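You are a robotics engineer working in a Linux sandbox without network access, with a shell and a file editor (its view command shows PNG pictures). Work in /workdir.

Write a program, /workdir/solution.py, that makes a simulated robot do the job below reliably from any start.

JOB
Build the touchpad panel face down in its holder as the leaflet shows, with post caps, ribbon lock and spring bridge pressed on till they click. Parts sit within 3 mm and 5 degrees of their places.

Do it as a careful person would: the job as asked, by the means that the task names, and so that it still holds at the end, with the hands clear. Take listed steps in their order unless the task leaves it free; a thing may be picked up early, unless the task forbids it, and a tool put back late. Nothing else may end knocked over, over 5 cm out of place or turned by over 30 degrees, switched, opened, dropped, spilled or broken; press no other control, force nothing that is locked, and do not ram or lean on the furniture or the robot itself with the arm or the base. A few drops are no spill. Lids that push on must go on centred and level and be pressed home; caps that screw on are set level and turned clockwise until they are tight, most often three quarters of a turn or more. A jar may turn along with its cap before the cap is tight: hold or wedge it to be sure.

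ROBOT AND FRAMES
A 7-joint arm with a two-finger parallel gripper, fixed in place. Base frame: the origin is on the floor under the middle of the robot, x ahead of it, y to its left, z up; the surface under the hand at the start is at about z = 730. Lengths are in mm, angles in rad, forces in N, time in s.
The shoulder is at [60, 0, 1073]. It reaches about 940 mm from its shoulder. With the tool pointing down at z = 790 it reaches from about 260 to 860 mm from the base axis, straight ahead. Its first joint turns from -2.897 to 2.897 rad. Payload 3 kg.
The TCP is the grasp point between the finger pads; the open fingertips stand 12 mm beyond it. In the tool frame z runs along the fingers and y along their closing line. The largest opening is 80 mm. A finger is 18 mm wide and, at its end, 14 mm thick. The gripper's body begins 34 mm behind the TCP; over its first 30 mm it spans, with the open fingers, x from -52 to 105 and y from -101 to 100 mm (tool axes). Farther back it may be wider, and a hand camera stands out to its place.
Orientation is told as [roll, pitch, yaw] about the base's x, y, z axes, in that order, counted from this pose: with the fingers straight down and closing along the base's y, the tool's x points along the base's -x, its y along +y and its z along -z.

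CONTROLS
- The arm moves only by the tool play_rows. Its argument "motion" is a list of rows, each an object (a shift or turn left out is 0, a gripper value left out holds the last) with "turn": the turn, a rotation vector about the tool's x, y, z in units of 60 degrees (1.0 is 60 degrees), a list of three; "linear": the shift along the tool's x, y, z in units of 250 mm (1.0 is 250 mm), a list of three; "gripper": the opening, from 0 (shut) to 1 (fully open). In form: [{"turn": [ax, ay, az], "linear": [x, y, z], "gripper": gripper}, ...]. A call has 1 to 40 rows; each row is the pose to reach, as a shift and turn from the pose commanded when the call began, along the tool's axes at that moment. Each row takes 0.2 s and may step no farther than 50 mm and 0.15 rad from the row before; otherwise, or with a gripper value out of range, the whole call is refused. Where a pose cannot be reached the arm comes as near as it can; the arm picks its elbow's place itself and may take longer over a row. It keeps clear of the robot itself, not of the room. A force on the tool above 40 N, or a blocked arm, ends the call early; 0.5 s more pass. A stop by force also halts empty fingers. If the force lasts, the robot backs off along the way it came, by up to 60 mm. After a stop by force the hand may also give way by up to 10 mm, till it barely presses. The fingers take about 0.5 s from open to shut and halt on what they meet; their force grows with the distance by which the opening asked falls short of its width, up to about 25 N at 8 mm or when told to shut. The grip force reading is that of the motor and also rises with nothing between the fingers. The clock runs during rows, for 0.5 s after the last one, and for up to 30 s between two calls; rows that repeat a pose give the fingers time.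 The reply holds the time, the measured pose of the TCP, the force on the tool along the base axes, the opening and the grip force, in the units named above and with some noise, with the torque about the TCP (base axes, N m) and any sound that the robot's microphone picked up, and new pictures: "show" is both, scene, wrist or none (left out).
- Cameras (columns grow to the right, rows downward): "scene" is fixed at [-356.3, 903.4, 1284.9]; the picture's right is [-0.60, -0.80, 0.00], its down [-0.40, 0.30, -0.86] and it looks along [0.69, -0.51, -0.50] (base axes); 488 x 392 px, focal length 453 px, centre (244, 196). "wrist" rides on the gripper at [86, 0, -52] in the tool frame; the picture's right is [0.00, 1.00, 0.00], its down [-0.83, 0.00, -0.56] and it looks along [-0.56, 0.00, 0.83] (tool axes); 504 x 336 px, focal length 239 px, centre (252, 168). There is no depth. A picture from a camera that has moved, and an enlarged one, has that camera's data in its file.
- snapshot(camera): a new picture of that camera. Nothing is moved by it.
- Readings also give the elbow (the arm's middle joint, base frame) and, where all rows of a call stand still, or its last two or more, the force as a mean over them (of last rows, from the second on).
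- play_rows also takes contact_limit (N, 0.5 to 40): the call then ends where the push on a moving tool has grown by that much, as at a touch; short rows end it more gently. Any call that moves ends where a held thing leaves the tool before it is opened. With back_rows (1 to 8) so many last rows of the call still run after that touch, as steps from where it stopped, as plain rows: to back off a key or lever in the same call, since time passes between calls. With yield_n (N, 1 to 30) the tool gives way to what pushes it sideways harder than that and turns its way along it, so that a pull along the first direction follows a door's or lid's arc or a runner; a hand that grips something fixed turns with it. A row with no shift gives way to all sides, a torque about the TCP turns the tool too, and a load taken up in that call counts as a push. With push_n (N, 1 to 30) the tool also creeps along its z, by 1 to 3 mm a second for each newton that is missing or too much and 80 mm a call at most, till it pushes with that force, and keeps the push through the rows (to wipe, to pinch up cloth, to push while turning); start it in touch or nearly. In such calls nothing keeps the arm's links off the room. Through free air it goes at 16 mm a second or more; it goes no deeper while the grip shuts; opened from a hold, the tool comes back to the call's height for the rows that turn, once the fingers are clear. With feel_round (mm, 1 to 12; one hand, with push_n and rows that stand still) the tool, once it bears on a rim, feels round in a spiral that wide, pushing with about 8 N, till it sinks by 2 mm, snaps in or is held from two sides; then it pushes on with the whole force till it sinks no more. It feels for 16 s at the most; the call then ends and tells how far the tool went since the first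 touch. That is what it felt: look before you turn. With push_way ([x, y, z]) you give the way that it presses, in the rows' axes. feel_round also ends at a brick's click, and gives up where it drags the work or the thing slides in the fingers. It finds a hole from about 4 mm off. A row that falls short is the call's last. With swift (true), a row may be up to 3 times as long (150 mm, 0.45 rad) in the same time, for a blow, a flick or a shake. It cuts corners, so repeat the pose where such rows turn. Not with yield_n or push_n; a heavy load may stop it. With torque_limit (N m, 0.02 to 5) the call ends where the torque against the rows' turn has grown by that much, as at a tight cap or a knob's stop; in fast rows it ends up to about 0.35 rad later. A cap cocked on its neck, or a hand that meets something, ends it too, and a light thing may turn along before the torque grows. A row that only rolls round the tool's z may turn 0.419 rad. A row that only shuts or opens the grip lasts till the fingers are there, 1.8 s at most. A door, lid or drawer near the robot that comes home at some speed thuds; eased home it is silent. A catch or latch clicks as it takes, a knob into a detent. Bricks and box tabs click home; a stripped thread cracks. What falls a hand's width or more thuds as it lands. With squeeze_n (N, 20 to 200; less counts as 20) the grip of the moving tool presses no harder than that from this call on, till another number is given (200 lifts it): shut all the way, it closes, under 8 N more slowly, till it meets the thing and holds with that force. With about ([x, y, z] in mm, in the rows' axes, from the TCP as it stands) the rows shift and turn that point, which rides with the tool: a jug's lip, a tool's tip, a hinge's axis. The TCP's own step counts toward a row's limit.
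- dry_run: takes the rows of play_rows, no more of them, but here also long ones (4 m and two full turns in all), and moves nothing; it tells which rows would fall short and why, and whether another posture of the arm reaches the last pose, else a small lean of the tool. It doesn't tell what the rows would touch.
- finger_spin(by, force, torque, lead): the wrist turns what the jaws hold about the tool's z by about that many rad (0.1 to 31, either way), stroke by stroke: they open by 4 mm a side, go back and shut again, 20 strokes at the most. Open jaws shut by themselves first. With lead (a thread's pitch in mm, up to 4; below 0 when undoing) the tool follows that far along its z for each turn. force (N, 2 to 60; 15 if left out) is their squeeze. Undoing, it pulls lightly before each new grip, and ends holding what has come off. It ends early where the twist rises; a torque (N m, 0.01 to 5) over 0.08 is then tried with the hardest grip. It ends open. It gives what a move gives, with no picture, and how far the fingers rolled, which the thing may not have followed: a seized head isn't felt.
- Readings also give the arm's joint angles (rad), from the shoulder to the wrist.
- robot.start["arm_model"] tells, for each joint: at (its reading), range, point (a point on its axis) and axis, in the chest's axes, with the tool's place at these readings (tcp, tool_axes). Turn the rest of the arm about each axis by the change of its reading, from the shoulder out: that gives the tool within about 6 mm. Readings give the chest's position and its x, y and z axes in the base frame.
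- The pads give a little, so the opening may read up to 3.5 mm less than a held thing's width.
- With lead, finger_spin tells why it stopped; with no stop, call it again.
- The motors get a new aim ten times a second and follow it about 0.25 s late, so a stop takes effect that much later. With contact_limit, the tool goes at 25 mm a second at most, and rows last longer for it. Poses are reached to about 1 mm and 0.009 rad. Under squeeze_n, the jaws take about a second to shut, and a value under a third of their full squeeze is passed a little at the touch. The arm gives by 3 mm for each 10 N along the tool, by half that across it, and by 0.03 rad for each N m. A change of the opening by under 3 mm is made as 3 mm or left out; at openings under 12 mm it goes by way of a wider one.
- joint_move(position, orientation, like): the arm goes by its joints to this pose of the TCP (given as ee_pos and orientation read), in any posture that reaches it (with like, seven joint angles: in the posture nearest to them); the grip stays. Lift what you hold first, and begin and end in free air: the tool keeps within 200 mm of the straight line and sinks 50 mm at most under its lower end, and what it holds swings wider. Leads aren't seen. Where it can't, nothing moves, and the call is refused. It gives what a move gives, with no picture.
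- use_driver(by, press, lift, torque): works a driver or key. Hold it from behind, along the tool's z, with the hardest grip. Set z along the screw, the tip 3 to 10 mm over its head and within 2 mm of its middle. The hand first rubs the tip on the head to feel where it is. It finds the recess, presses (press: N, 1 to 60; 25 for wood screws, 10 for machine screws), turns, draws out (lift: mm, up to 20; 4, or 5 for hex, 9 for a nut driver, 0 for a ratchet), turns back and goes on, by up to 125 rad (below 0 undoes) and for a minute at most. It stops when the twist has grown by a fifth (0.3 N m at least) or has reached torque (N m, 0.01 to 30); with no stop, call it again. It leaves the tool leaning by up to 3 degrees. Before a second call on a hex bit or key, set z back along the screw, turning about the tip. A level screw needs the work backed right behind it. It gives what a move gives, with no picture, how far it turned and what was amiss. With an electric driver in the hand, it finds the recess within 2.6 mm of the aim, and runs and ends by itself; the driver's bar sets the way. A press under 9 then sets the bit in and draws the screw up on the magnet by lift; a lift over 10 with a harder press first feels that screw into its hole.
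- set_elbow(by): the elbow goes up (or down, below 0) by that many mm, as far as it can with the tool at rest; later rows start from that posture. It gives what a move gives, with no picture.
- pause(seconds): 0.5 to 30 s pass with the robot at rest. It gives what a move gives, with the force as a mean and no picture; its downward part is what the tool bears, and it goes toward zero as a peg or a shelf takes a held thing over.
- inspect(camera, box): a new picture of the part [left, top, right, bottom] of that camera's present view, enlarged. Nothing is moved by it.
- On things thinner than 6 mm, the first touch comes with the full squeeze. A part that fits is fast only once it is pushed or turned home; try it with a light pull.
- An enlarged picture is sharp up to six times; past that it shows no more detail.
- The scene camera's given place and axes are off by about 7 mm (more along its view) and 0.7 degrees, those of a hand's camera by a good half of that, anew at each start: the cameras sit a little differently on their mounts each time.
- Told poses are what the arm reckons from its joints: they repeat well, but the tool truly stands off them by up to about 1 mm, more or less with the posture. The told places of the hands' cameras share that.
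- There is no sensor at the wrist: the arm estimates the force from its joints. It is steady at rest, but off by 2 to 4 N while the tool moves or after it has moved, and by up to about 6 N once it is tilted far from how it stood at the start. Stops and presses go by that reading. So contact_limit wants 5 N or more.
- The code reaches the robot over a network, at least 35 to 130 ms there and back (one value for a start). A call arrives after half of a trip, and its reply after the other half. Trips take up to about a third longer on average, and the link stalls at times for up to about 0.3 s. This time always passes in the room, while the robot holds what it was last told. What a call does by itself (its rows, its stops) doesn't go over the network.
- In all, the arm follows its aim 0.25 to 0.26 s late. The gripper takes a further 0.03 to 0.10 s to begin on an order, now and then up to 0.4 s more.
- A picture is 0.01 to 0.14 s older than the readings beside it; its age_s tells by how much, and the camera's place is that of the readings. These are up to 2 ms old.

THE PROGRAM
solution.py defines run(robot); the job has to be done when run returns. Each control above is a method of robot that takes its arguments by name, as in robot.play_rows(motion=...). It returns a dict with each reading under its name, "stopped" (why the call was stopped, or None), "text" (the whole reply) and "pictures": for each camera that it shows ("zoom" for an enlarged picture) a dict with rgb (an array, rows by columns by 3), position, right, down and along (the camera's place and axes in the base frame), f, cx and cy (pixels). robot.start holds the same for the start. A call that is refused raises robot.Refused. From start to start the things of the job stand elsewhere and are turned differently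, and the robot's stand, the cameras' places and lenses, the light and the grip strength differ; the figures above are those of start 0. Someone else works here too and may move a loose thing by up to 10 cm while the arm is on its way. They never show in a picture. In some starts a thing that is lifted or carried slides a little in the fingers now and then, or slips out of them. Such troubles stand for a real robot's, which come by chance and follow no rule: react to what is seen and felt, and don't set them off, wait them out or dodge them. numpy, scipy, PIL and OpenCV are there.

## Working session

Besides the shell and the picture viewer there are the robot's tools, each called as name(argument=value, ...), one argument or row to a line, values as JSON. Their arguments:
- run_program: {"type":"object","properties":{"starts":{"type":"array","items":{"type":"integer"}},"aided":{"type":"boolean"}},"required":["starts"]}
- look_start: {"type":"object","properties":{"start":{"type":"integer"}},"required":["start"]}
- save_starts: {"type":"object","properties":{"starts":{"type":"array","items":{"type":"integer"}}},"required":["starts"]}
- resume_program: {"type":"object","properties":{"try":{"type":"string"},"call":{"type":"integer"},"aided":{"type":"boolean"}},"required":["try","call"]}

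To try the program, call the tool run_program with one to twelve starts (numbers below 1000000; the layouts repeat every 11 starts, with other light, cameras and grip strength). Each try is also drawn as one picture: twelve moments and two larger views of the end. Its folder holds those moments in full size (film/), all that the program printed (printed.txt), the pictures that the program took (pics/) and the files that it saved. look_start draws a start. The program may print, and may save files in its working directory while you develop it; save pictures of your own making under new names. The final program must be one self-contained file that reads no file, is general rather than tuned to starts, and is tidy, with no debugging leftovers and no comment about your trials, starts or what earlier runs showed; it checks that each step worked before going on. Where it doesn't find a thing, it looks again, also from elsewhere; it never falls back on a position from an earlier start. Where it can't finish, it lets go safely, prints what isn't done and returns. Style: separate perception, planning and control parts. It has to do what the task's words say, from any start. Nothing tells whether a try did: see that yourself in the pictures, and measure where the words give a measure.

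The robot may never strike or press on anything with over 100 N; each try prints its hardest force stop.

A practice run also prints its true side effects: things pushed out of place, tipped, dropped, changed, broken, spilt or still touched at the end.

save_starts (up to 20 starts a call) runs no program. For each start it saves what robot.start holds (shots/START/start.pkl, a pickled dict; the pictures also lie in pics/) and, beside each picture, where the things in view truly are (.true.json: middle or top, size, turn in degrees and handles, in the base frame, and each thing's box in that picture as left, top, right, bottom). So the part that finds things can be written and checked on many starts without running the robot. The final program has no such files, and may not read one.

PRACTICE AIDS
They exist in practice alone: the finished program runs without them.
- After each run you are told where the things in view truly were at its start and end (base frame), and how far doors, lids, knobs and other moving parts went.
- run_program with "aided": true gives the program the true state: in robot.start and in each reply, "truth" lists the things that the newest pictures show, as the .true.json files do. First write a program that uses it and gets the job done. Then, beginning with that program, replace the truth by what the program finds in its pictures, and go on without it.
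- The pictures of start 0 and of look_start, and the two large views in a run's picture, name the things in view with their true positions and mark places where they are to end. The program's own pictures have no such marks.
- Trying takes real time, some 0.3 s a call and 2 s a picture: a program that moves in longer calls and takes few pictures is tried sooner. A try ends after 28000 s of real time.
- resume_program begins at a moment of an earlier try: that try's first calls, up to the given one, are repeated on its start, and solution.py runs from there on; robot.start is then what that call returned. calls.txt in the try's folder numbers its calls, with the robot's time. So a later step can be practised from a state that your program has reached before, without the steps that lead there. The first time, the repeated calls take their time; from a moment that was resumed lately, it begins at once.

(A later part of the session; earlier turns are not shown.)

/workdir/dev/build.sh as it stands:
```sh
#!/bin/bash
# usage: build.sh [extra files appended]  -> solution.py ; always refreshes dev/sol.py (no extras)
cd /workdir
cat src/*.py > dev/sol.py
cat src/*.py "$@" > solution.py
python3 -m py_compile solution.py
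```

```bash
cd /workdir; sed -n 1,300p src/h_task.py
```

```text
# ---------------------------------------------------------------------------
# The job: getting about, and looking for things
# ---------------------------------------------------------------------------

ROUGH_TABLE_Z = 730.0


@dataclass(eq=False)
class Hold:
    """A part in the fingers: its pose in the tool's frame, their opening on it, and the pose last seen."""
    kind: Kind
    pose: np.ndarray
    opening: float
    seen: np.ndarray = None


class Scout:
    """Moves the hand about the table and keeps track of what is on it."""
    SURVEY = [(260, -20, 0), (260, -200, 0), (0, -200, 0), (-260, -200, 0), (-260, -20, 0)]
    FURTHER_SURVEY = [(0, -50, 0), (380, -100, -0.6), (380, 60, 0.3), (130, 20, -1.2), (-130, 20, 1.2),
                      (-380, 60, -0.3), (-380, -100, 0.6), (-130, -130, 0), (130, -130, 0)]
    SURE_MERIT, FAIR_MERIT = 0.53, 0.42

    def __init__(self, robot):
        self.arm = Arm(robot)
        self.kinematics = Kinematics(robot.start)
        self.world = self.planner = None
        self.steps = list(STEPS)  # those still to be done
        self.hold = None
        self.stray = None  # a part that is unaccounted for, where it was last

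    @property
    def needed(self):
        return [kind for kind, _ in self.steps]

    def check_hold(self):
        hold, arm = self.hold, self.arm
        if hold is not None and (arm.opening < hold.opening - 3.5 or "left the tool" in (arm.reply["stopped"] or "")):
            self.hold, self.stray = None, Item(hold.kind, arm.pose @ hold.pose)
            dbg('DROPPED', hold.kind.name, self.arm.reply['stopped'], apply(inverse(self.world.frame), self.arm.pose[:3, 3]))  #DBG
            raise Failure(f"the {hold.kind.name} slipped out of the fingers")

    def travel(self, target):
        """Goes to the target by a clear route, with whatever the hand holds."""
        arm = self.arm
        load = NO_LOAD if self.hold is None else apply(self.hold.pose, self.hold.kind.shape.skin)
        for via, joints in self.planner.route(arm.joints, target, arm.opening, self.world.obstacles(), load):
            arm.swing(via, joints)
            dbg('swing', arm.reply['time_s'], arm.reply['stopped'], np.round(arm.joints - joints, 2).tolist() if np.abs(arm.joints - joints).max() > .1 else '')  #DBG
            self.check_hold()
            if arm.reply["stopped"]:
                raise Failure("the arm was stopped on its way")

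    def visit(self, targets):
        """Comes to rest at each of the targets in turn, leaving out those that it cannot get to."""
        for target in targets:
            try:
                self.travel(target)
            except NoWay:
                continue
            self.arm.settle()
            yield target

    def lookout(self, position, turn=0.0):
        """A pose high over the table from which the camera looks outward."""
        bearing, radius = self.kinematics.bearing(position), max(self.kinematics.distance(position), 370)
        place = self.kinematics.shoulder[:2] + radius * np.array([np.cos(bearing), np.sin(bearing)])
        return tool_pose((*place, ROUGH_TABLE_Z + (260 if radius < 520 else 225)), bearing + turn)

    def swing_to_lookout(self, position):
        """Goes to a lookout while nothing is known yet of what stands on the table."""
        target = self.lookout(position)
        joints = self.kinematics.solve(target)
        if joints is not None:
            self.arm.swing(target, joints)
            self.arm.settle()

    def find_frame(self):
        """Leaves the hand over the frame. Gives the frame's pose and a picture of it."""
        arm, shoulder = self.arm, self.kinematics.shoulder
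        glances = [arm.look_from_scene, arm.look]
        for bearing in (None, None, 0.0, 0.6, 1.2, -0.5):
            if bearing is not None:
                self.swing_to_lookout(shoulder + [np.cos(bearing), np.sin(bearing), 0])
            frame = spot_frame(glances.pop(0)() if glances else arm.look(), ROUGH_TABLE_Z, (400, 150), 650)
            if frame is None:
                continue
            self.swing_to_lookout(frame[:3, 3] - 190 * unit((frame[:3, 3] - shoulder) * [1, 1, 0]))
            picture = arm.look()
            frame = spot_frame(picture, ROUGH_TABLE_Z, frame[:2, 3], 200)
            if frame is not None:
                frame = fit(picture, FRAME, frame, (4, 4, 0.5, 0.002, 0.002, 0.04), [picture.hand]).pose
                if fit(picture, FRAME, frame, LOOSE, [picture.hand]).support > 0.5:
                    return level_pose(*frame[:3, 3], yaw_of(frame)), picture
        raise Failure("the frame was not found")

    def get_bearings(self):
        """Finds the frame and the leaflet, and measures how the camera sits on the hand."""
        arm = self.arm
        frame, overview = self.find_frame()
        world = self.world = World(frame, table_tone(overview, frame))
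        world.chart(overview)
        world.locate_leaflet([overview])
        self.planner = Planner(self.kinematics, world, arm.mount)
        tag('cal')  #DBG
        sides = ((35, 0, np.pi), (0, 10, np.pi / 2), (-35, 0, 0), (0, -10, -np.pi / 2))
        for height in (100, 130, 85):
            views = [arm.look() for _ in self.visit(world.bench @ tool_pose((x, y, height), yaw) for x, y, yaw in sides)]
            arm.grip(25)
            finger_views = views[-1:] + [arm.look(arm.pose[:3, 3])]
            arm.grip(80)
            arm.mount, world.frame, agreed = calibrate(views, finger_views, arm.mount, world.frame)
            self.planner = Planner(self.kinematics, world, arm.mount)
            dbg('mount', twist_of(arm.mount), 'frame', twist_of(world.frame), agreed)  #DBG
            if agreed:
                return

    def survey(self):
        """Looks over the table till all the parts that are still needed have been found."""
        world, pictures = self.world, []
        tag('survey')  #DBG
        for views in (self.SURVEY, self.FURTHER_SURVEY):
            for _ in self.visit(self.lookout(apply(world.bench, (x, y, 0)), turn) for x, y, turn in views):
                pictures.append(self.arm.look())
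                world.chart(pictures[-1])
            world.locate_leaflet(pictures)
            dbg('leaflet', twist_of(inverse(world.bench) @ world.leaflet), world.seen_low, world.seen_high)  #DBG
            world.take_stock(pictures, self.needed, self.kinematics.may_reach)
            if not world.lacking(self.needed):
                return

    def give_up_on(self, item, reason):
        """Takes a loose item off the list. It is to be searched for, unless there are enough without it."""
        self.world.loose.remove(item)
        if FROM_AFAR.get(item.kind, item.kind) in self.world.lacking(self.needed):
            self.stray = item
        raise Failure(f"the {item.kind.name} {reason}")

    def examine(self, item):
        """Looks at a loose item from where the hand is and brings it up to date. Tells whether it was as expected."""
        arm, world, size = self.arm, self.world, item.kind.size.max()
        tag(item.kind.name + ' table')  #DBG
        stand = arm.pose
        seen = world.find_again(arm.look(apply(item.pose, 8 * UP), 56 if size < 50 else 84), item, 16) if size < 80 else None
        seen = seen or world.find_again(arm.look(), item, 130)
        if seen is None:
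            for _ in self.visit([self.lookout(self.planner.raised(item.pose, 0, 100)[:3, 3])]):
                seen = world.find_again(arm.look(), item, 150)
        if seen is None:
            self.give_up_on(item, "is not where it was")
        if item.kind.turns == 2 and abs(yaw_of(inverse(item.pose) @ seen.pose)) > np.pi / 2:
            seen.pose = seen.pose @ level_pose(0, 0, 0, np.pi)
        expected = seen.kind is item.kind and not differ(item.pose, seen.pose, 8, 1, 0.15)
        dbg('examined', seen.kind.name, twist_of(inverse(item.pose) @ seen.pose), expected, err(seen))  #DBG
        item.kind, item.pose = seen.kind, seen.pose
        if expected and differ(stand, arm.pose, 5, 5, 0.05):
            self.travel(stand)
        return expected

    def close_views(self, item):
        """Pictures of the item from two sides."""
        point, size = item.middle[:3, 3], item.kind.size.max()
        tag('close')  #DBG
        return [self.arm.look(point, max(56, 1.1 * size + 25))
                for _ in islice(self.visit(self.planner.viewpoints(point, 60 + 0.5 * size)), 2)]

    def comb(self, kind, place):
        """What may be a part of this kind, in enlarged pictures round a place. Best first."""
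        arm, world, found = self.arm, self.world, []
        tag('comb')  #DBG
        for x, y in sorted(product((0, -105, 105), (0, -125, 125)), key=norm):
            point = place + arm.pose[:3, :2] @ (x, y)
            picture = arm.look(point, 58 + 0.45 * kind.size.max())
            found += [world.weigh([picture], guess) for guess in world.guess_fallen(picture, kind, point, 75, 2)]
            if any(item.merit > 0.55 for item in found):
                break
        kept = []
        for item in sorted(found, key=lambda item: -item.merit):
            if (item.merit > 0.25 and self.kinematics.may_reach(item.pose[:3, 3])
                    and not any(item.overlaps(other) for other in kept)):
                kept.append(item)
        dbg('combed', [(apply(inverse(world.frame), i.middle[:3, 3]).round().tolist(), round(float(tilt_of(i.pose)), 2), round(float(i.merit), 2)) for i in kept])  #DBG
        return kept

    def search(self, kind, near):
        """Looks for a part that may lie anyhow: near where it was last, then all over the table.
        A doubtful match counts only where there is no better one."""
        world, doubtful = self.world, []
        sweep = [(apply(world.bench, (x, y, 0)), 1) for y in (-110, 110) for x in (0, -320, 320)]
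        for place, looks in [(near, 3)] + sweep:
            place = np.r_[place[:2], world.level_under(place[None])]
            for _ in islice(self.visit(self.planner.viewpoints(place + 15 * UP, 200)), looks):
                for rough in self.comb(kind, place)[:3]:
                    if any(rough.overlaps(item) and item.merit > rough.merit - 0.1 for item in doubtful):
                        continue
                    pictures = self.close_views(rough)
                    guesses = [guess for picture in pictures[:1]
                               for guess in world.guess_fallen(picture, kind, rough.middle[:3, 3], 8 + kind.span / 8, 2)]
                    item = max((world.weigh(pictures, guess) for guess in guesses + [rough] if pictures),
                               key=lambda item: item.merit, default=rough)
                    dbg('identified', apply(inverse(world.frame), item.middle[:3, 3]).round(), round(float(tilt_of(item.pose)), 2), round(float(item.merit), 2), item.dbg, err(item))  #DBG
                    if pictures and item.merit > self.SURE_MERIT:
                        return item
                    doubtful.append(item)
        return max((item for item in doubtful if item.merit > self.FAIR_MERIT), key=lambda item: item.merit, default=None)


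# ---------------------------------------------------------------------------
# The job: handling loose parts
# ---------------------------------------------------------------------------

class Handler(Scout):
    """Picks parts up from the table, and brings back those that fell."""

    def __init__(self, robot):
        super().__init__(robot)
        self.missed = None  # the item that the fingers last failed to get

    def approach(self, item, grasp):
        heights = (100, 65) if item.kind.size.max() > 150 else (65, 100)
        if next(self.visit(item.pose @ grasp.tool @ pose((0, 0, -height)) for height in heights), None) is None:
            raise NoWay(f"there is no clear way to the {item.kind.name}")

    def take(self, item, grasp):
        """Comes down on the item and shuts the fingers on it."""
        arm, target = self.arm, item.pose @ grasp.tool
        arm.move(target @ pose((0, 0, item.kind.grip.tips - 37)), opening=grasp.opening)
        arm.move(target, step=5, contact_limit=10)
        miss = twist_of(inverse(target) @ arm.pose)
        gripped = norm(miss[:3]) < 4 and arm.shut() and -4.5 < arm.opening - grasp.width < 1.2
        dbg('take', arm.reply['time_s'], miss, arm.opening, arm.reply['grasp_force'], arm.reply['stopped'])  #DBG
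        if not gripped:
            self.missed = item
            arm.grip(grasp.opening)
            arm.move(target @ APPROACH, step=15, contact_limit=20)
            raise Failure(f"the {item.kind.name} could not be gripped")
        self.world.loose = [other for other in self.world.loose if other is not item]
        miss *= [1, 0, 1, 0, 1, 0]
        self.hold, self.stray = Hold(item.kind, inverse(pose(miss[:3], miss[3:])) @ grasp.held, arm.opening), None

    def drag(self, touch, way):
        """Sets the shut fingertips on a part and slides it along."""
        arm, self.missed = self.arm, None
        arm.grip(0)
        self.travel(touch @ APPROACH)
        arm.move(shifted(touch, 15 * UP), step=15, rest=0)
        arm.move(shifted(touch, -3 * UP), step=2.5, contact_limit=7)
        dbg('drag', twist_of(inverse(touch) @ arm.pose), way.round())  #DBG
        arm.push(6, min(int(norm(way)), 40), way, contact_limit=20)
        dbg('dragged', twist_of(inverse(shifted(touch, way)) @ arm.pose), arm.force, arm.reply['stopped'])  #DBG
        arm.draw_back(65)
        arm.grip(80)

    def let_go(self):
        """Opens the fingers a little and draws the hand back along them."""
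        self.hold, self.stray = None, Item(self.hold.kind, self.arm.pose @ self.hold.pose)
        self.arm.grip(self.arm.opening + RELEASE + 1)
        self.arm.draw_back(55)

    def lift_off(self):
        arm = self.arm
        for way in (3 * UP, -45 * arm.pose[:3, 2], 12 * UP):
            arm.shift(way, step=12, rest=0, contact_limit=25)
            self.check_hold()
            if arm.reply["stopped"]:
                self.let_go()
                self.missed = self.stray
                raise Failure(f"the {self.stray.kind.name} is stuck")

    def set_down(self, place):
        """Puts the lifted part on the table."""
        arm, target = self.arm, place @ inverse(self.hold.pose)
        self.travel(shifted(target, 40 * UP))
        arm.move(shifted(target, -3 * UP), step=4, contact_limit=7)
        dbg('set down', twist_of(inverse(target) @ arm.pose), apply(inverse(self.world.frame), place[:3, 3]).round(), round(float(tilt_of(place)), 2))  #DBG
        self.check_hold()
        if arm.pose[2, 3] - target[2, 3] > 8:
            self.world.taken.append(Item(self.hold.kind, place))
            raise Failure(f"something is in the way of the {self.hold.kind.name}")
        self.let_go()

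    def free_place(self, item, grasp, seat):
        place = self.planner.resting_place(item, grasp, seat)
        if place is None:
            raise Failure(f"there is no room to set down the {item.kind.name}")
        return place

    def free_hand(self, seat):
        """Puts back on the table what the fingers hold, and leaves them open, clear of everything."""
        arm, hold = self.arm, self.hold
        if hold is not None:
            self.lift_off()
            grasp = Grasp(inverse(hold.pose), hold.pose, hold.opening, hold.opening + RELEASE + 1)
            self.set_down(self.free_place(Item(hold.kind, arm.pose @ hold.pose), grasp, seat))
        if arm.pose[2, 3] < self.world.table_z + 90:
            arm.shift((self.world.table_z + 90 - arm.pose[2, 3]) * UP, step=15)
        arm.grip(80)
```

```bash
cd /workdir; sed -n 300,600p src/h_task.py; cat dev/x_log.py dev/x_drop.py
```

```text
    def recover(self, seat):
        """Finds the stray part and brings it to stand upright on the table."""
        world, planner, kind = self.world, self.planner, self.stray.kind.upright or self.stray.kind
        for _ in range(6):
            item = self.stray = self.search(kind, self.stray.pose[:3, 3])
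            if item is None:
                return
            on_table = world.is_on_table(item)
            grasp, place = on_table and item.kind.upright and planner.tipping(item) or (planner.any_grasp(item), None)
            hemmed_in = grasp is None or (self.missed is not None and gap(self.missed.middle, item.middle) < 3)
            dbg('recover', getattr(grasp, 'dbg', grasp and 'tip'), hemmed_in)  #DBG
            if hemmed_in and (plan := planner.dragging(item)):
                self.drag(*plan)
            elif grasp is None:
                raise Failure(f"the {kind.name} cannot be reached")
            elif on_table and item.kind is kind:
                self.stray = None
                world.loose.append(Item(kind, level_pose(*item.pose[:2, 3], world.table_z, yaw_of(item.pose))))
                return
            else:
                place = self.free_place(item, grasp, seat) if place is None else place
                self.approach(item, grasp)
                self.take(item, grasp)
                self.lift_off()
                self.set_down(place)
                self.arm.grip(80)
        raise Failure(f"the fallen {kind.name} could not be stood up")

    def candidates(self, kind):
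        """The loose parts that may be of this kind, nearest first."""
        loose = sorted(self.world.loose, key=lambda item: gap(item.pose, self.arm.pose))
        found = [item for item in loose if item.kind is kind]
        return found or [item for item in loose if item.kind is FROM_AFAR.get(kind)]

    def fetch(self, kind, seat):
        """Picks up a part of this kind, first moving it to a better place if need be. Gives its pose on the seat."""
        planner = self.planner
        for _ in range(8):
            if not self.candidates(kind):
                self.survey()
            items = self.candidates(kind)
            if not items:
                self.stray = Item(kind, self.world.frame)
                raise Failure(f"no {kind.name} was found")
            item, plan = next(((item, plan) for item in items if (plan := planner.to_seat(item, seat))), (items[0], None))
            grasp = plan[0] if plan else planner.any_grasp(item)
            if grasp is None:
                self.give_up_on(item, "cannot be reached")
            dbg('fetch', item.kind.name, getattr(grasp, 'dbg', ''), apply(inverse(self.world.bench), item.pose[:3, 3]).round())  #DBG
            self.approach(item, grasp)
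            if not self.examine(item) or item.kind is not kind:
                continue
            if plan:
                self.take(item, grasp)
                return plan[1]
            place = self.free_place(item, grasp, seat)
            self.take(item, grasp)
            self.lift_off()
            self.set_down(place)
            self.world.loose.append(Item(kind, place))
            self.stray = None
        raise Failure(f"no {kind.name} could be picked up")


# ---------------------------------------------------------------------------
# The job: fitting the parts
# ---------------------------------------------------------------------------

class Assembler(Handler):
    """Fits the parts one by one."""
    ATTEMPTS = 8
    PRESS = 27

    def __init__(self, robot):
        super().__init__(robot)
        self.clicks_before = 0

    @property
    def clicked(self):
        return self.arm.clicks > self.clicks_before

    def watch_hold(self, lifted=True):
        """Looks how the part lies in the fingers, and follows it if it has slid. A small part is known
        better from where it stood on the table, so only its changes count. Gives the picture."""
        arm, hold = self.arm, self.hold
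        size = hold.kind.size.max()
        picture = arm.look(apply(arm.pose, 12 * UP), 70) if size < 50 else arm.look()
        guess = arm.pose @ hold.pose
        seen = fit(picture, hold.kind.shape, guess, (0.7, 0.4, 2, 0.01, 0.03, 0.01), [picture.hand], arm.pose)
        if lifted and seen.support < 0.75:
            slid = (2, 0.4, 5, 0.01, 0.1, 0.01) if size > 50 else (0.7, 0.4, 5, 0.01, 0.03, 0.01)
            wide = fit(picture, hold.kind.shape, guess, slid, [picture.hand], arm.pose)
            seen = wide if wide.support > seen.support + 0.12 else seen
        dbg('held', twist_of(inverse(arm.pose) @ seen.pose @ inverse(hold.pose)), round(seen.support, 2), seen.count, err(Item(hold.kind, arm.pose @ hold.pose), arm.pose))  #DBG
        if seen.support > 0.5:
            in_hand = inverse(arm.pose) @ seen.pose
            plain = differ(in_hand, hold.pose, 2, 3.5, 0.08)
            if size > 105 or (lifted and plain):
                hold.pose = in_hand
            elif hold.seen is not None and hold.kind is not SPRING:
                hold.pose = in_hand @ inverse(hold.seen) @ hold.pose
            hold.seen = in_hand if lifted or not plain else None
        return picture

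    def height_over(self, goal):
        return (self.arm.pose @ self.hold.pose)[2, 3] - goal[2, 3]

    def carry(self, goal):
        """Lifts the part clear of all else and brings it over its seat."""
        arm, world = self.arm, self.world
        tag(self.hold.kind.name + ' gripped')  #DBG
        self.watch_hold(lifted=False)
        level = 12 + max([world.frame[2, 3] + 34] + [item.pose[2, 3] + item.kind.height for item in world.built])
        origin = Item(self.hold.kind, arm.pose @ self.hold.pose)
        arm.shift((level - world.table_z) * UP, step=15)
        self.check_hold()
        try:
            self.travel(shifted(goal, (level - goal[2, 3]) * UP) @ inverse(self.hold.pose))
        except NoWay:
            world.taken.append(origin)
            raise

    def line_up(self, goal):
        """Sets the held part just over its guides by sight. Gives the seat as it is seen from there."""
        arm, world, kind = self.arm, self.world, self.hold.kind
        arm.move(shifted(goal, (kind.entry + 7) * UP) @ inverse(self.hold.pose), step=12)
        self.check_hold()
        tag(kind.name + ' hand')  #DBG
        picture = self.watch_hold()
        blockers = [picture.hand, (kind.shape, arm.pose @ self.hold.pose)] + [item.solid for item in world.built]
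        seen = fit(picture, FRAME, world.frame, (0.6, 0.6, 0.15, 0.001, 0.001, 0.002), blockers)
        dbg('local frame', twist_of(inverse(world.frame) @ seen.pose), round(seen.support, 2), seen.count)  #DBG
        if seen.support > 0.6 and seen.count > 20:
            goal = seen.pose @ inverse(world.frame) @ goal
        if not kind.turns:
            goal = level_pose(*goal[:3, 3], yaw_of(arm.pose @ self.hold.pose))
        hover = shifted(goal, (kind.entry + 3) * UP) @ inverse(self.hold.pose)
        arm.move(hover)
        self.check_hold()
        arm.trim(hover, self.hold.pose[:3, 3])
        self.check_hold()
        say(self, 'hover', goal)  #DBG
        return goal

    def insert(self, goal):
        """Lowers the held part onto its seat, feeling for the way in if it catches, and presses it
        if it is one that clicks. Tells whether it went in."""
        arm, kind = self.arm, self.hold.kind
        engaged = min(kind.entry - 1.6, 5)
        arm.shift(-(self.height_over(goal) + 3) * UP, step=2.5, contact_limit=7)
        self.check_hold()
        say(self, 'lower', goal)  #DBG
        if self.height_over(goal) > engaged:
            arm.push(10, 4, feel_round=3)
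            self.check_hold()
            say(self, 'feel', goal)  #DBG
            sunk = self.height_over(goal) <= engaged + 0.6
            arm.ease(10)
            self.check_hold()
            if not sunk and not (kind.clicks and self.clicked):
                return False
        if kind.clicks and not self.clicked:
            arm.push(self.PRESS, 8)
            self.check_hold()
            say(self, 'push', goal)  #DBG
            arm.ease(self.PRESS)
            self.check_hold()
        return True

    def mount(self, goal):
        """Puts the held part in its place and lets go of it. Gives that place as it was seen."""
        self.carry(goal)
        for _ in range(3):
            aim = self.line_up(goal)
            if self.insert(aim):
                self.let_go()
                return aim
        raise Failure(f"the {self.hold.kind.name} does not go into its place")

    def press_home(self, kind, goal):
        """Presses a part that has not clicked with the shut fingertips."""
        arm = self.arm
        on_top = tool_pose(apply(goal, (kind.height + 12) * UP), yaw_of(arm.pose))
        arm.grip(0)
        self.travel(shifted(on_top, (kind.entry + 12) * UP))
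        arm.move(on_top, step=2.5, contact_limit=7)
        arm.push(30, 10)
        if not self.clicked:
            arm.shift(-2 * UP, step=1, rest=4)
        height = arm.pose[2, 3] - on_top[2, 3]
        dbg('pressed', height, self.clicked)  #DBG
        arm.ease(30)
        arm.draw_back(45, opening=60)
        if not self.clicked and height > 1.5:
            raise Failure(f"the {kind.name} does not click")

    def sits(self, kind, goal, raised=0.0):
        """Whether the part is seen in its place, or raised over it by no more than this."""
        item = Item(kind, goal)
        tag(kind.name + ' placed')  #DBG
        picture = self.arm.look(apply(goal, 8 * UP), 84) if kind.size.max() < 50 else self.arm.look()
        return self.world.shows([picture], item, raised) or self.world.shows(self.close_views(item), item, raised)

    def install(self, kind, seat):
        """Fits one part, going on from whatever state the attempt before has left."""
        goal = seat
        if not (self.stray is not None and gap(self.stray.pose, seat) < 15 + kind.size.min() / 2
                and self.sits(kind, seat, kind.entry if kind.clicks else 0)):
            if self.stray is not None:
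                self.recover(seat)
            goal = self.fetch(kind, seat)
            self.clicks_before = self.arm.clicks
            goal = self.mount(goal)
        if kind.clicks and not self.clicked:
            self.press_home(kind, goal)
        self.arm.grip(60)
        if not self.sits(kind, goal):
            raise Failure(f"the {kind.name} does not sit in its place")
        self.world.built.append(Item(kind, goal))
        self.stray = None

    def assemble(self):
        self.get_bearings()
        self.survey()
        while self.steps:
            kind, seat = self.steps[0][0], self.world.frame @ pose(self.steps[0][1])
            dbg('STEP', kind.name, self.steps[0][1], self.arm.reply['time_s'])  #DBG
            for attempt in range(self.ATTEMPTS):
                try:
                    if attempt:
                        self.free_hand(seat)
                    if attempt >= 2 and self.stray is None:
                        self.survey()
                    self.install(kind, seat)
                    break
                except Failure as failure:
                    dbg('FAIL', failure)  #DBG
                    print(f"Trouble: {failure}.")
            else:
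                raise Failure(f"the {kind.name} could not be fitted")
            self.steps.pop(0)

    def stand_clear(self):
        """Leaves the hand empty and well over the table."""
        if self.world is None:
            return
        try:
            self.free_hand(self.world.frame)
        except Failure:
            if self.hold is not None:
                self.arm.shift(-150 * UP, step=5, contact_limit=7)
                self.let_go()
        self.arm.shift(50 * UP, opening=80)


def run(robot):
    assembler = Assembler(robot)
    try:
        assembler.assemble()
        print("The touchpad panel is built.")
    except Failure as failure:
        print(f"Stopped: {failure}. Not fitted: {', '.join(kind.name for kind in assembler.needed)}.")
    finally:
        assembler.stand_clear()
    finish(assembler)  #DBG


# ---- dev logging
import pickle as _pk, os as _os, traceback as _tb
np.set_printoptions(precision=3,suppress=True,linewidth=200)
_n=[0]; _tag=['']; _truth=[None]; _log=[]
def _f(a):
    if isinstance(a,np.ndarray) and a.shape==(6,): return '[%.1f %.1f %.1f|%.3f %.3f %.3f]'%tuple(a)
    return str(a).replace('np.float64','').replace('np.float32','').replace('array','')
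def dbg(*a):
    with open('log.txt','a') as f: f.write(' '.join(_f(x) for x in a)+'\n')
def tag(t): _tag[0]=t
def err(item,axes=None):
    c=item.middle[:3,3]; T=[t for t in (_truth[0] or []) if t['name']==item.kind.name]
    if not T: return 'T?'
    t=min(T,key=lambda t:norm(np.array(t['centre'])-c)); d=np.array(t['centre'])-c; d[2]=sum(t['foot_top_z'])/2-c[2]
    dy=wrap(np.radians(t['yaw'])-yaw_of(item.pose))
    if item.kind.turns==2: dy=wrap(2*dy)/2
    if axes is not None: d=d@axes[:3,:3]
    return 'T(%.1f %.1f %.1f yaw %.0f tilt %s)'%(*d,np.degrees(dy) if item.kind.turns else 0,t.get('tilt'))
def _extra(r):
    return ' '.join(l for l in r['text'].split('\n')[1:] if l.split(':')[0] not in ('time_s','ee_pos','orientation','wrist_force','moment','opening','grasp_force','joint angles','elbow','chest position','chest axes','mean force','truth') and not l.startswith('joints allow'))[:260]
def say(A,w,goal):
    r=A.arm.reply; dbg(w,r['time_s'],twist_of(inverse(goal)@A.arm.pose@A.hold.pose),'F',r['wrist_force'],r['opening'],r['stopped'] or '',_extra(r))
class _Spy:
    def __init__(s,robot,arm): s._r=robot; s._a=arm
    def __getattr__(s,k):
        v=getattr(s._r,k)
        if k not in('snapshot','inspect'): return v
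        def f(**kw):
            r=v(**kw); a=s._a; _os.makedirs('d',exist_ok=True); _truth[0]=r.get('truth')
            raw=dict(list(r['pictures'].values())[0])
            _pk.dump(dict(pic=raw,tool=a.pose,opening=a.opening,mount=a.mount,truth=r.get('truth'),tag=_tag[0],q=a.joints,t=a.reply['time_s']),open('d/%03d.pkl'%_n[0],'wb'))
            dbg('  pic',_n[0],_tag[0]); _n[0]+=1
            return r
        return f
_init=Arm.__init__
def _i(self,robot): _init(self,robot); self.robot=_Spy(robot,self)
Arm.__init__=_i
def finish(A):
    tag('end'); A.arm.look(); dbg('END',A.arm.reply['time_s'])
_run=run
def run(robot):
    try: _run(robot)
    except Exception: dbg('CRASH',_tb.format_exc()); print('CRASH',_tb.format_exc()[-300:])
_note=Arm.note; _st=['']
def _nt(self,reply):
    r=_note(self,reply); m=re.search(r'stops so far: [^\n]*',reply['text'])
    if m and m.group(0)!=_st[0]:
        _st[0]=m.group(0); dbg('FORCESTOP',reply['time_s'],_st[0],[f.name for f in _tb.extract_stack()[-6:-1]],(reply['stopped'] or '')[:80],self.force)
    return r
Arm.note=_nt

# ---- dev experiment: let parts go in mid-carry, to try the recovery
_carry=Assembler.carry; _done=set(); _rng=[]
def _c(A,goal):
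    arm,w,kind=A.arm,A.world,A.hold.kind; n=len(A.steps)
    if not _rng: _rng.append(np.random.default_rng(int(abs(arm.mount[0,3])*1e5)%100000))
    rng=_rng[0]
    if n in _done or rng.random()>(0.5 if kind.falls else 0.25): _done.add(n); return _carry(A,goal)
    _done.add(n)
    level=12+max([w.frame[2,3]+34]+[i.pose[2,3]+i.kind.height for i in w.built])
    arm.shift((level-w.table_z)*UP,step=15); A.check_hold()
    end=shifted(goal,(level-goal[2,3])*UP)@inverse(A.hold.pose); u=rng.uniform(.15,.9); d=unit(end[:3,3]-arm.pose[:3,3])
    at=shifted(end,(1-u)*(arm.pose[:3,3]-end[:3,3])); v=rng.uniform(10,40)*min(1,(1.1-u)*4)
    try: A.travel(shifted(at,-3*v*d))
    except NoWay: return _carry(A,goal)
    o=arm.opening; rows=[]
    for k in range(1,7):
        c=inverse(arm.pose)@shifted(arm.pose,min(k,5)*v*d); rows.append(dict(linear=(c[:3,3]/250).tolist(),gripper=0 if k<3 else min(1,(o+8)/80)))
    arm.note(arm.robot.play_rows(motion=rows)); arm.grip(0); dbg('INJECT',kind.name,round(u,2),round(v*5))
    A.check_hold(); _carry(A,goal)
Assembler.carry=_c
```

```bash
cd /workdir; dev/build.sh dev/x_log.py dev/x_drop.py; wc -l solution.py
```

```text
2288 solution.py
```

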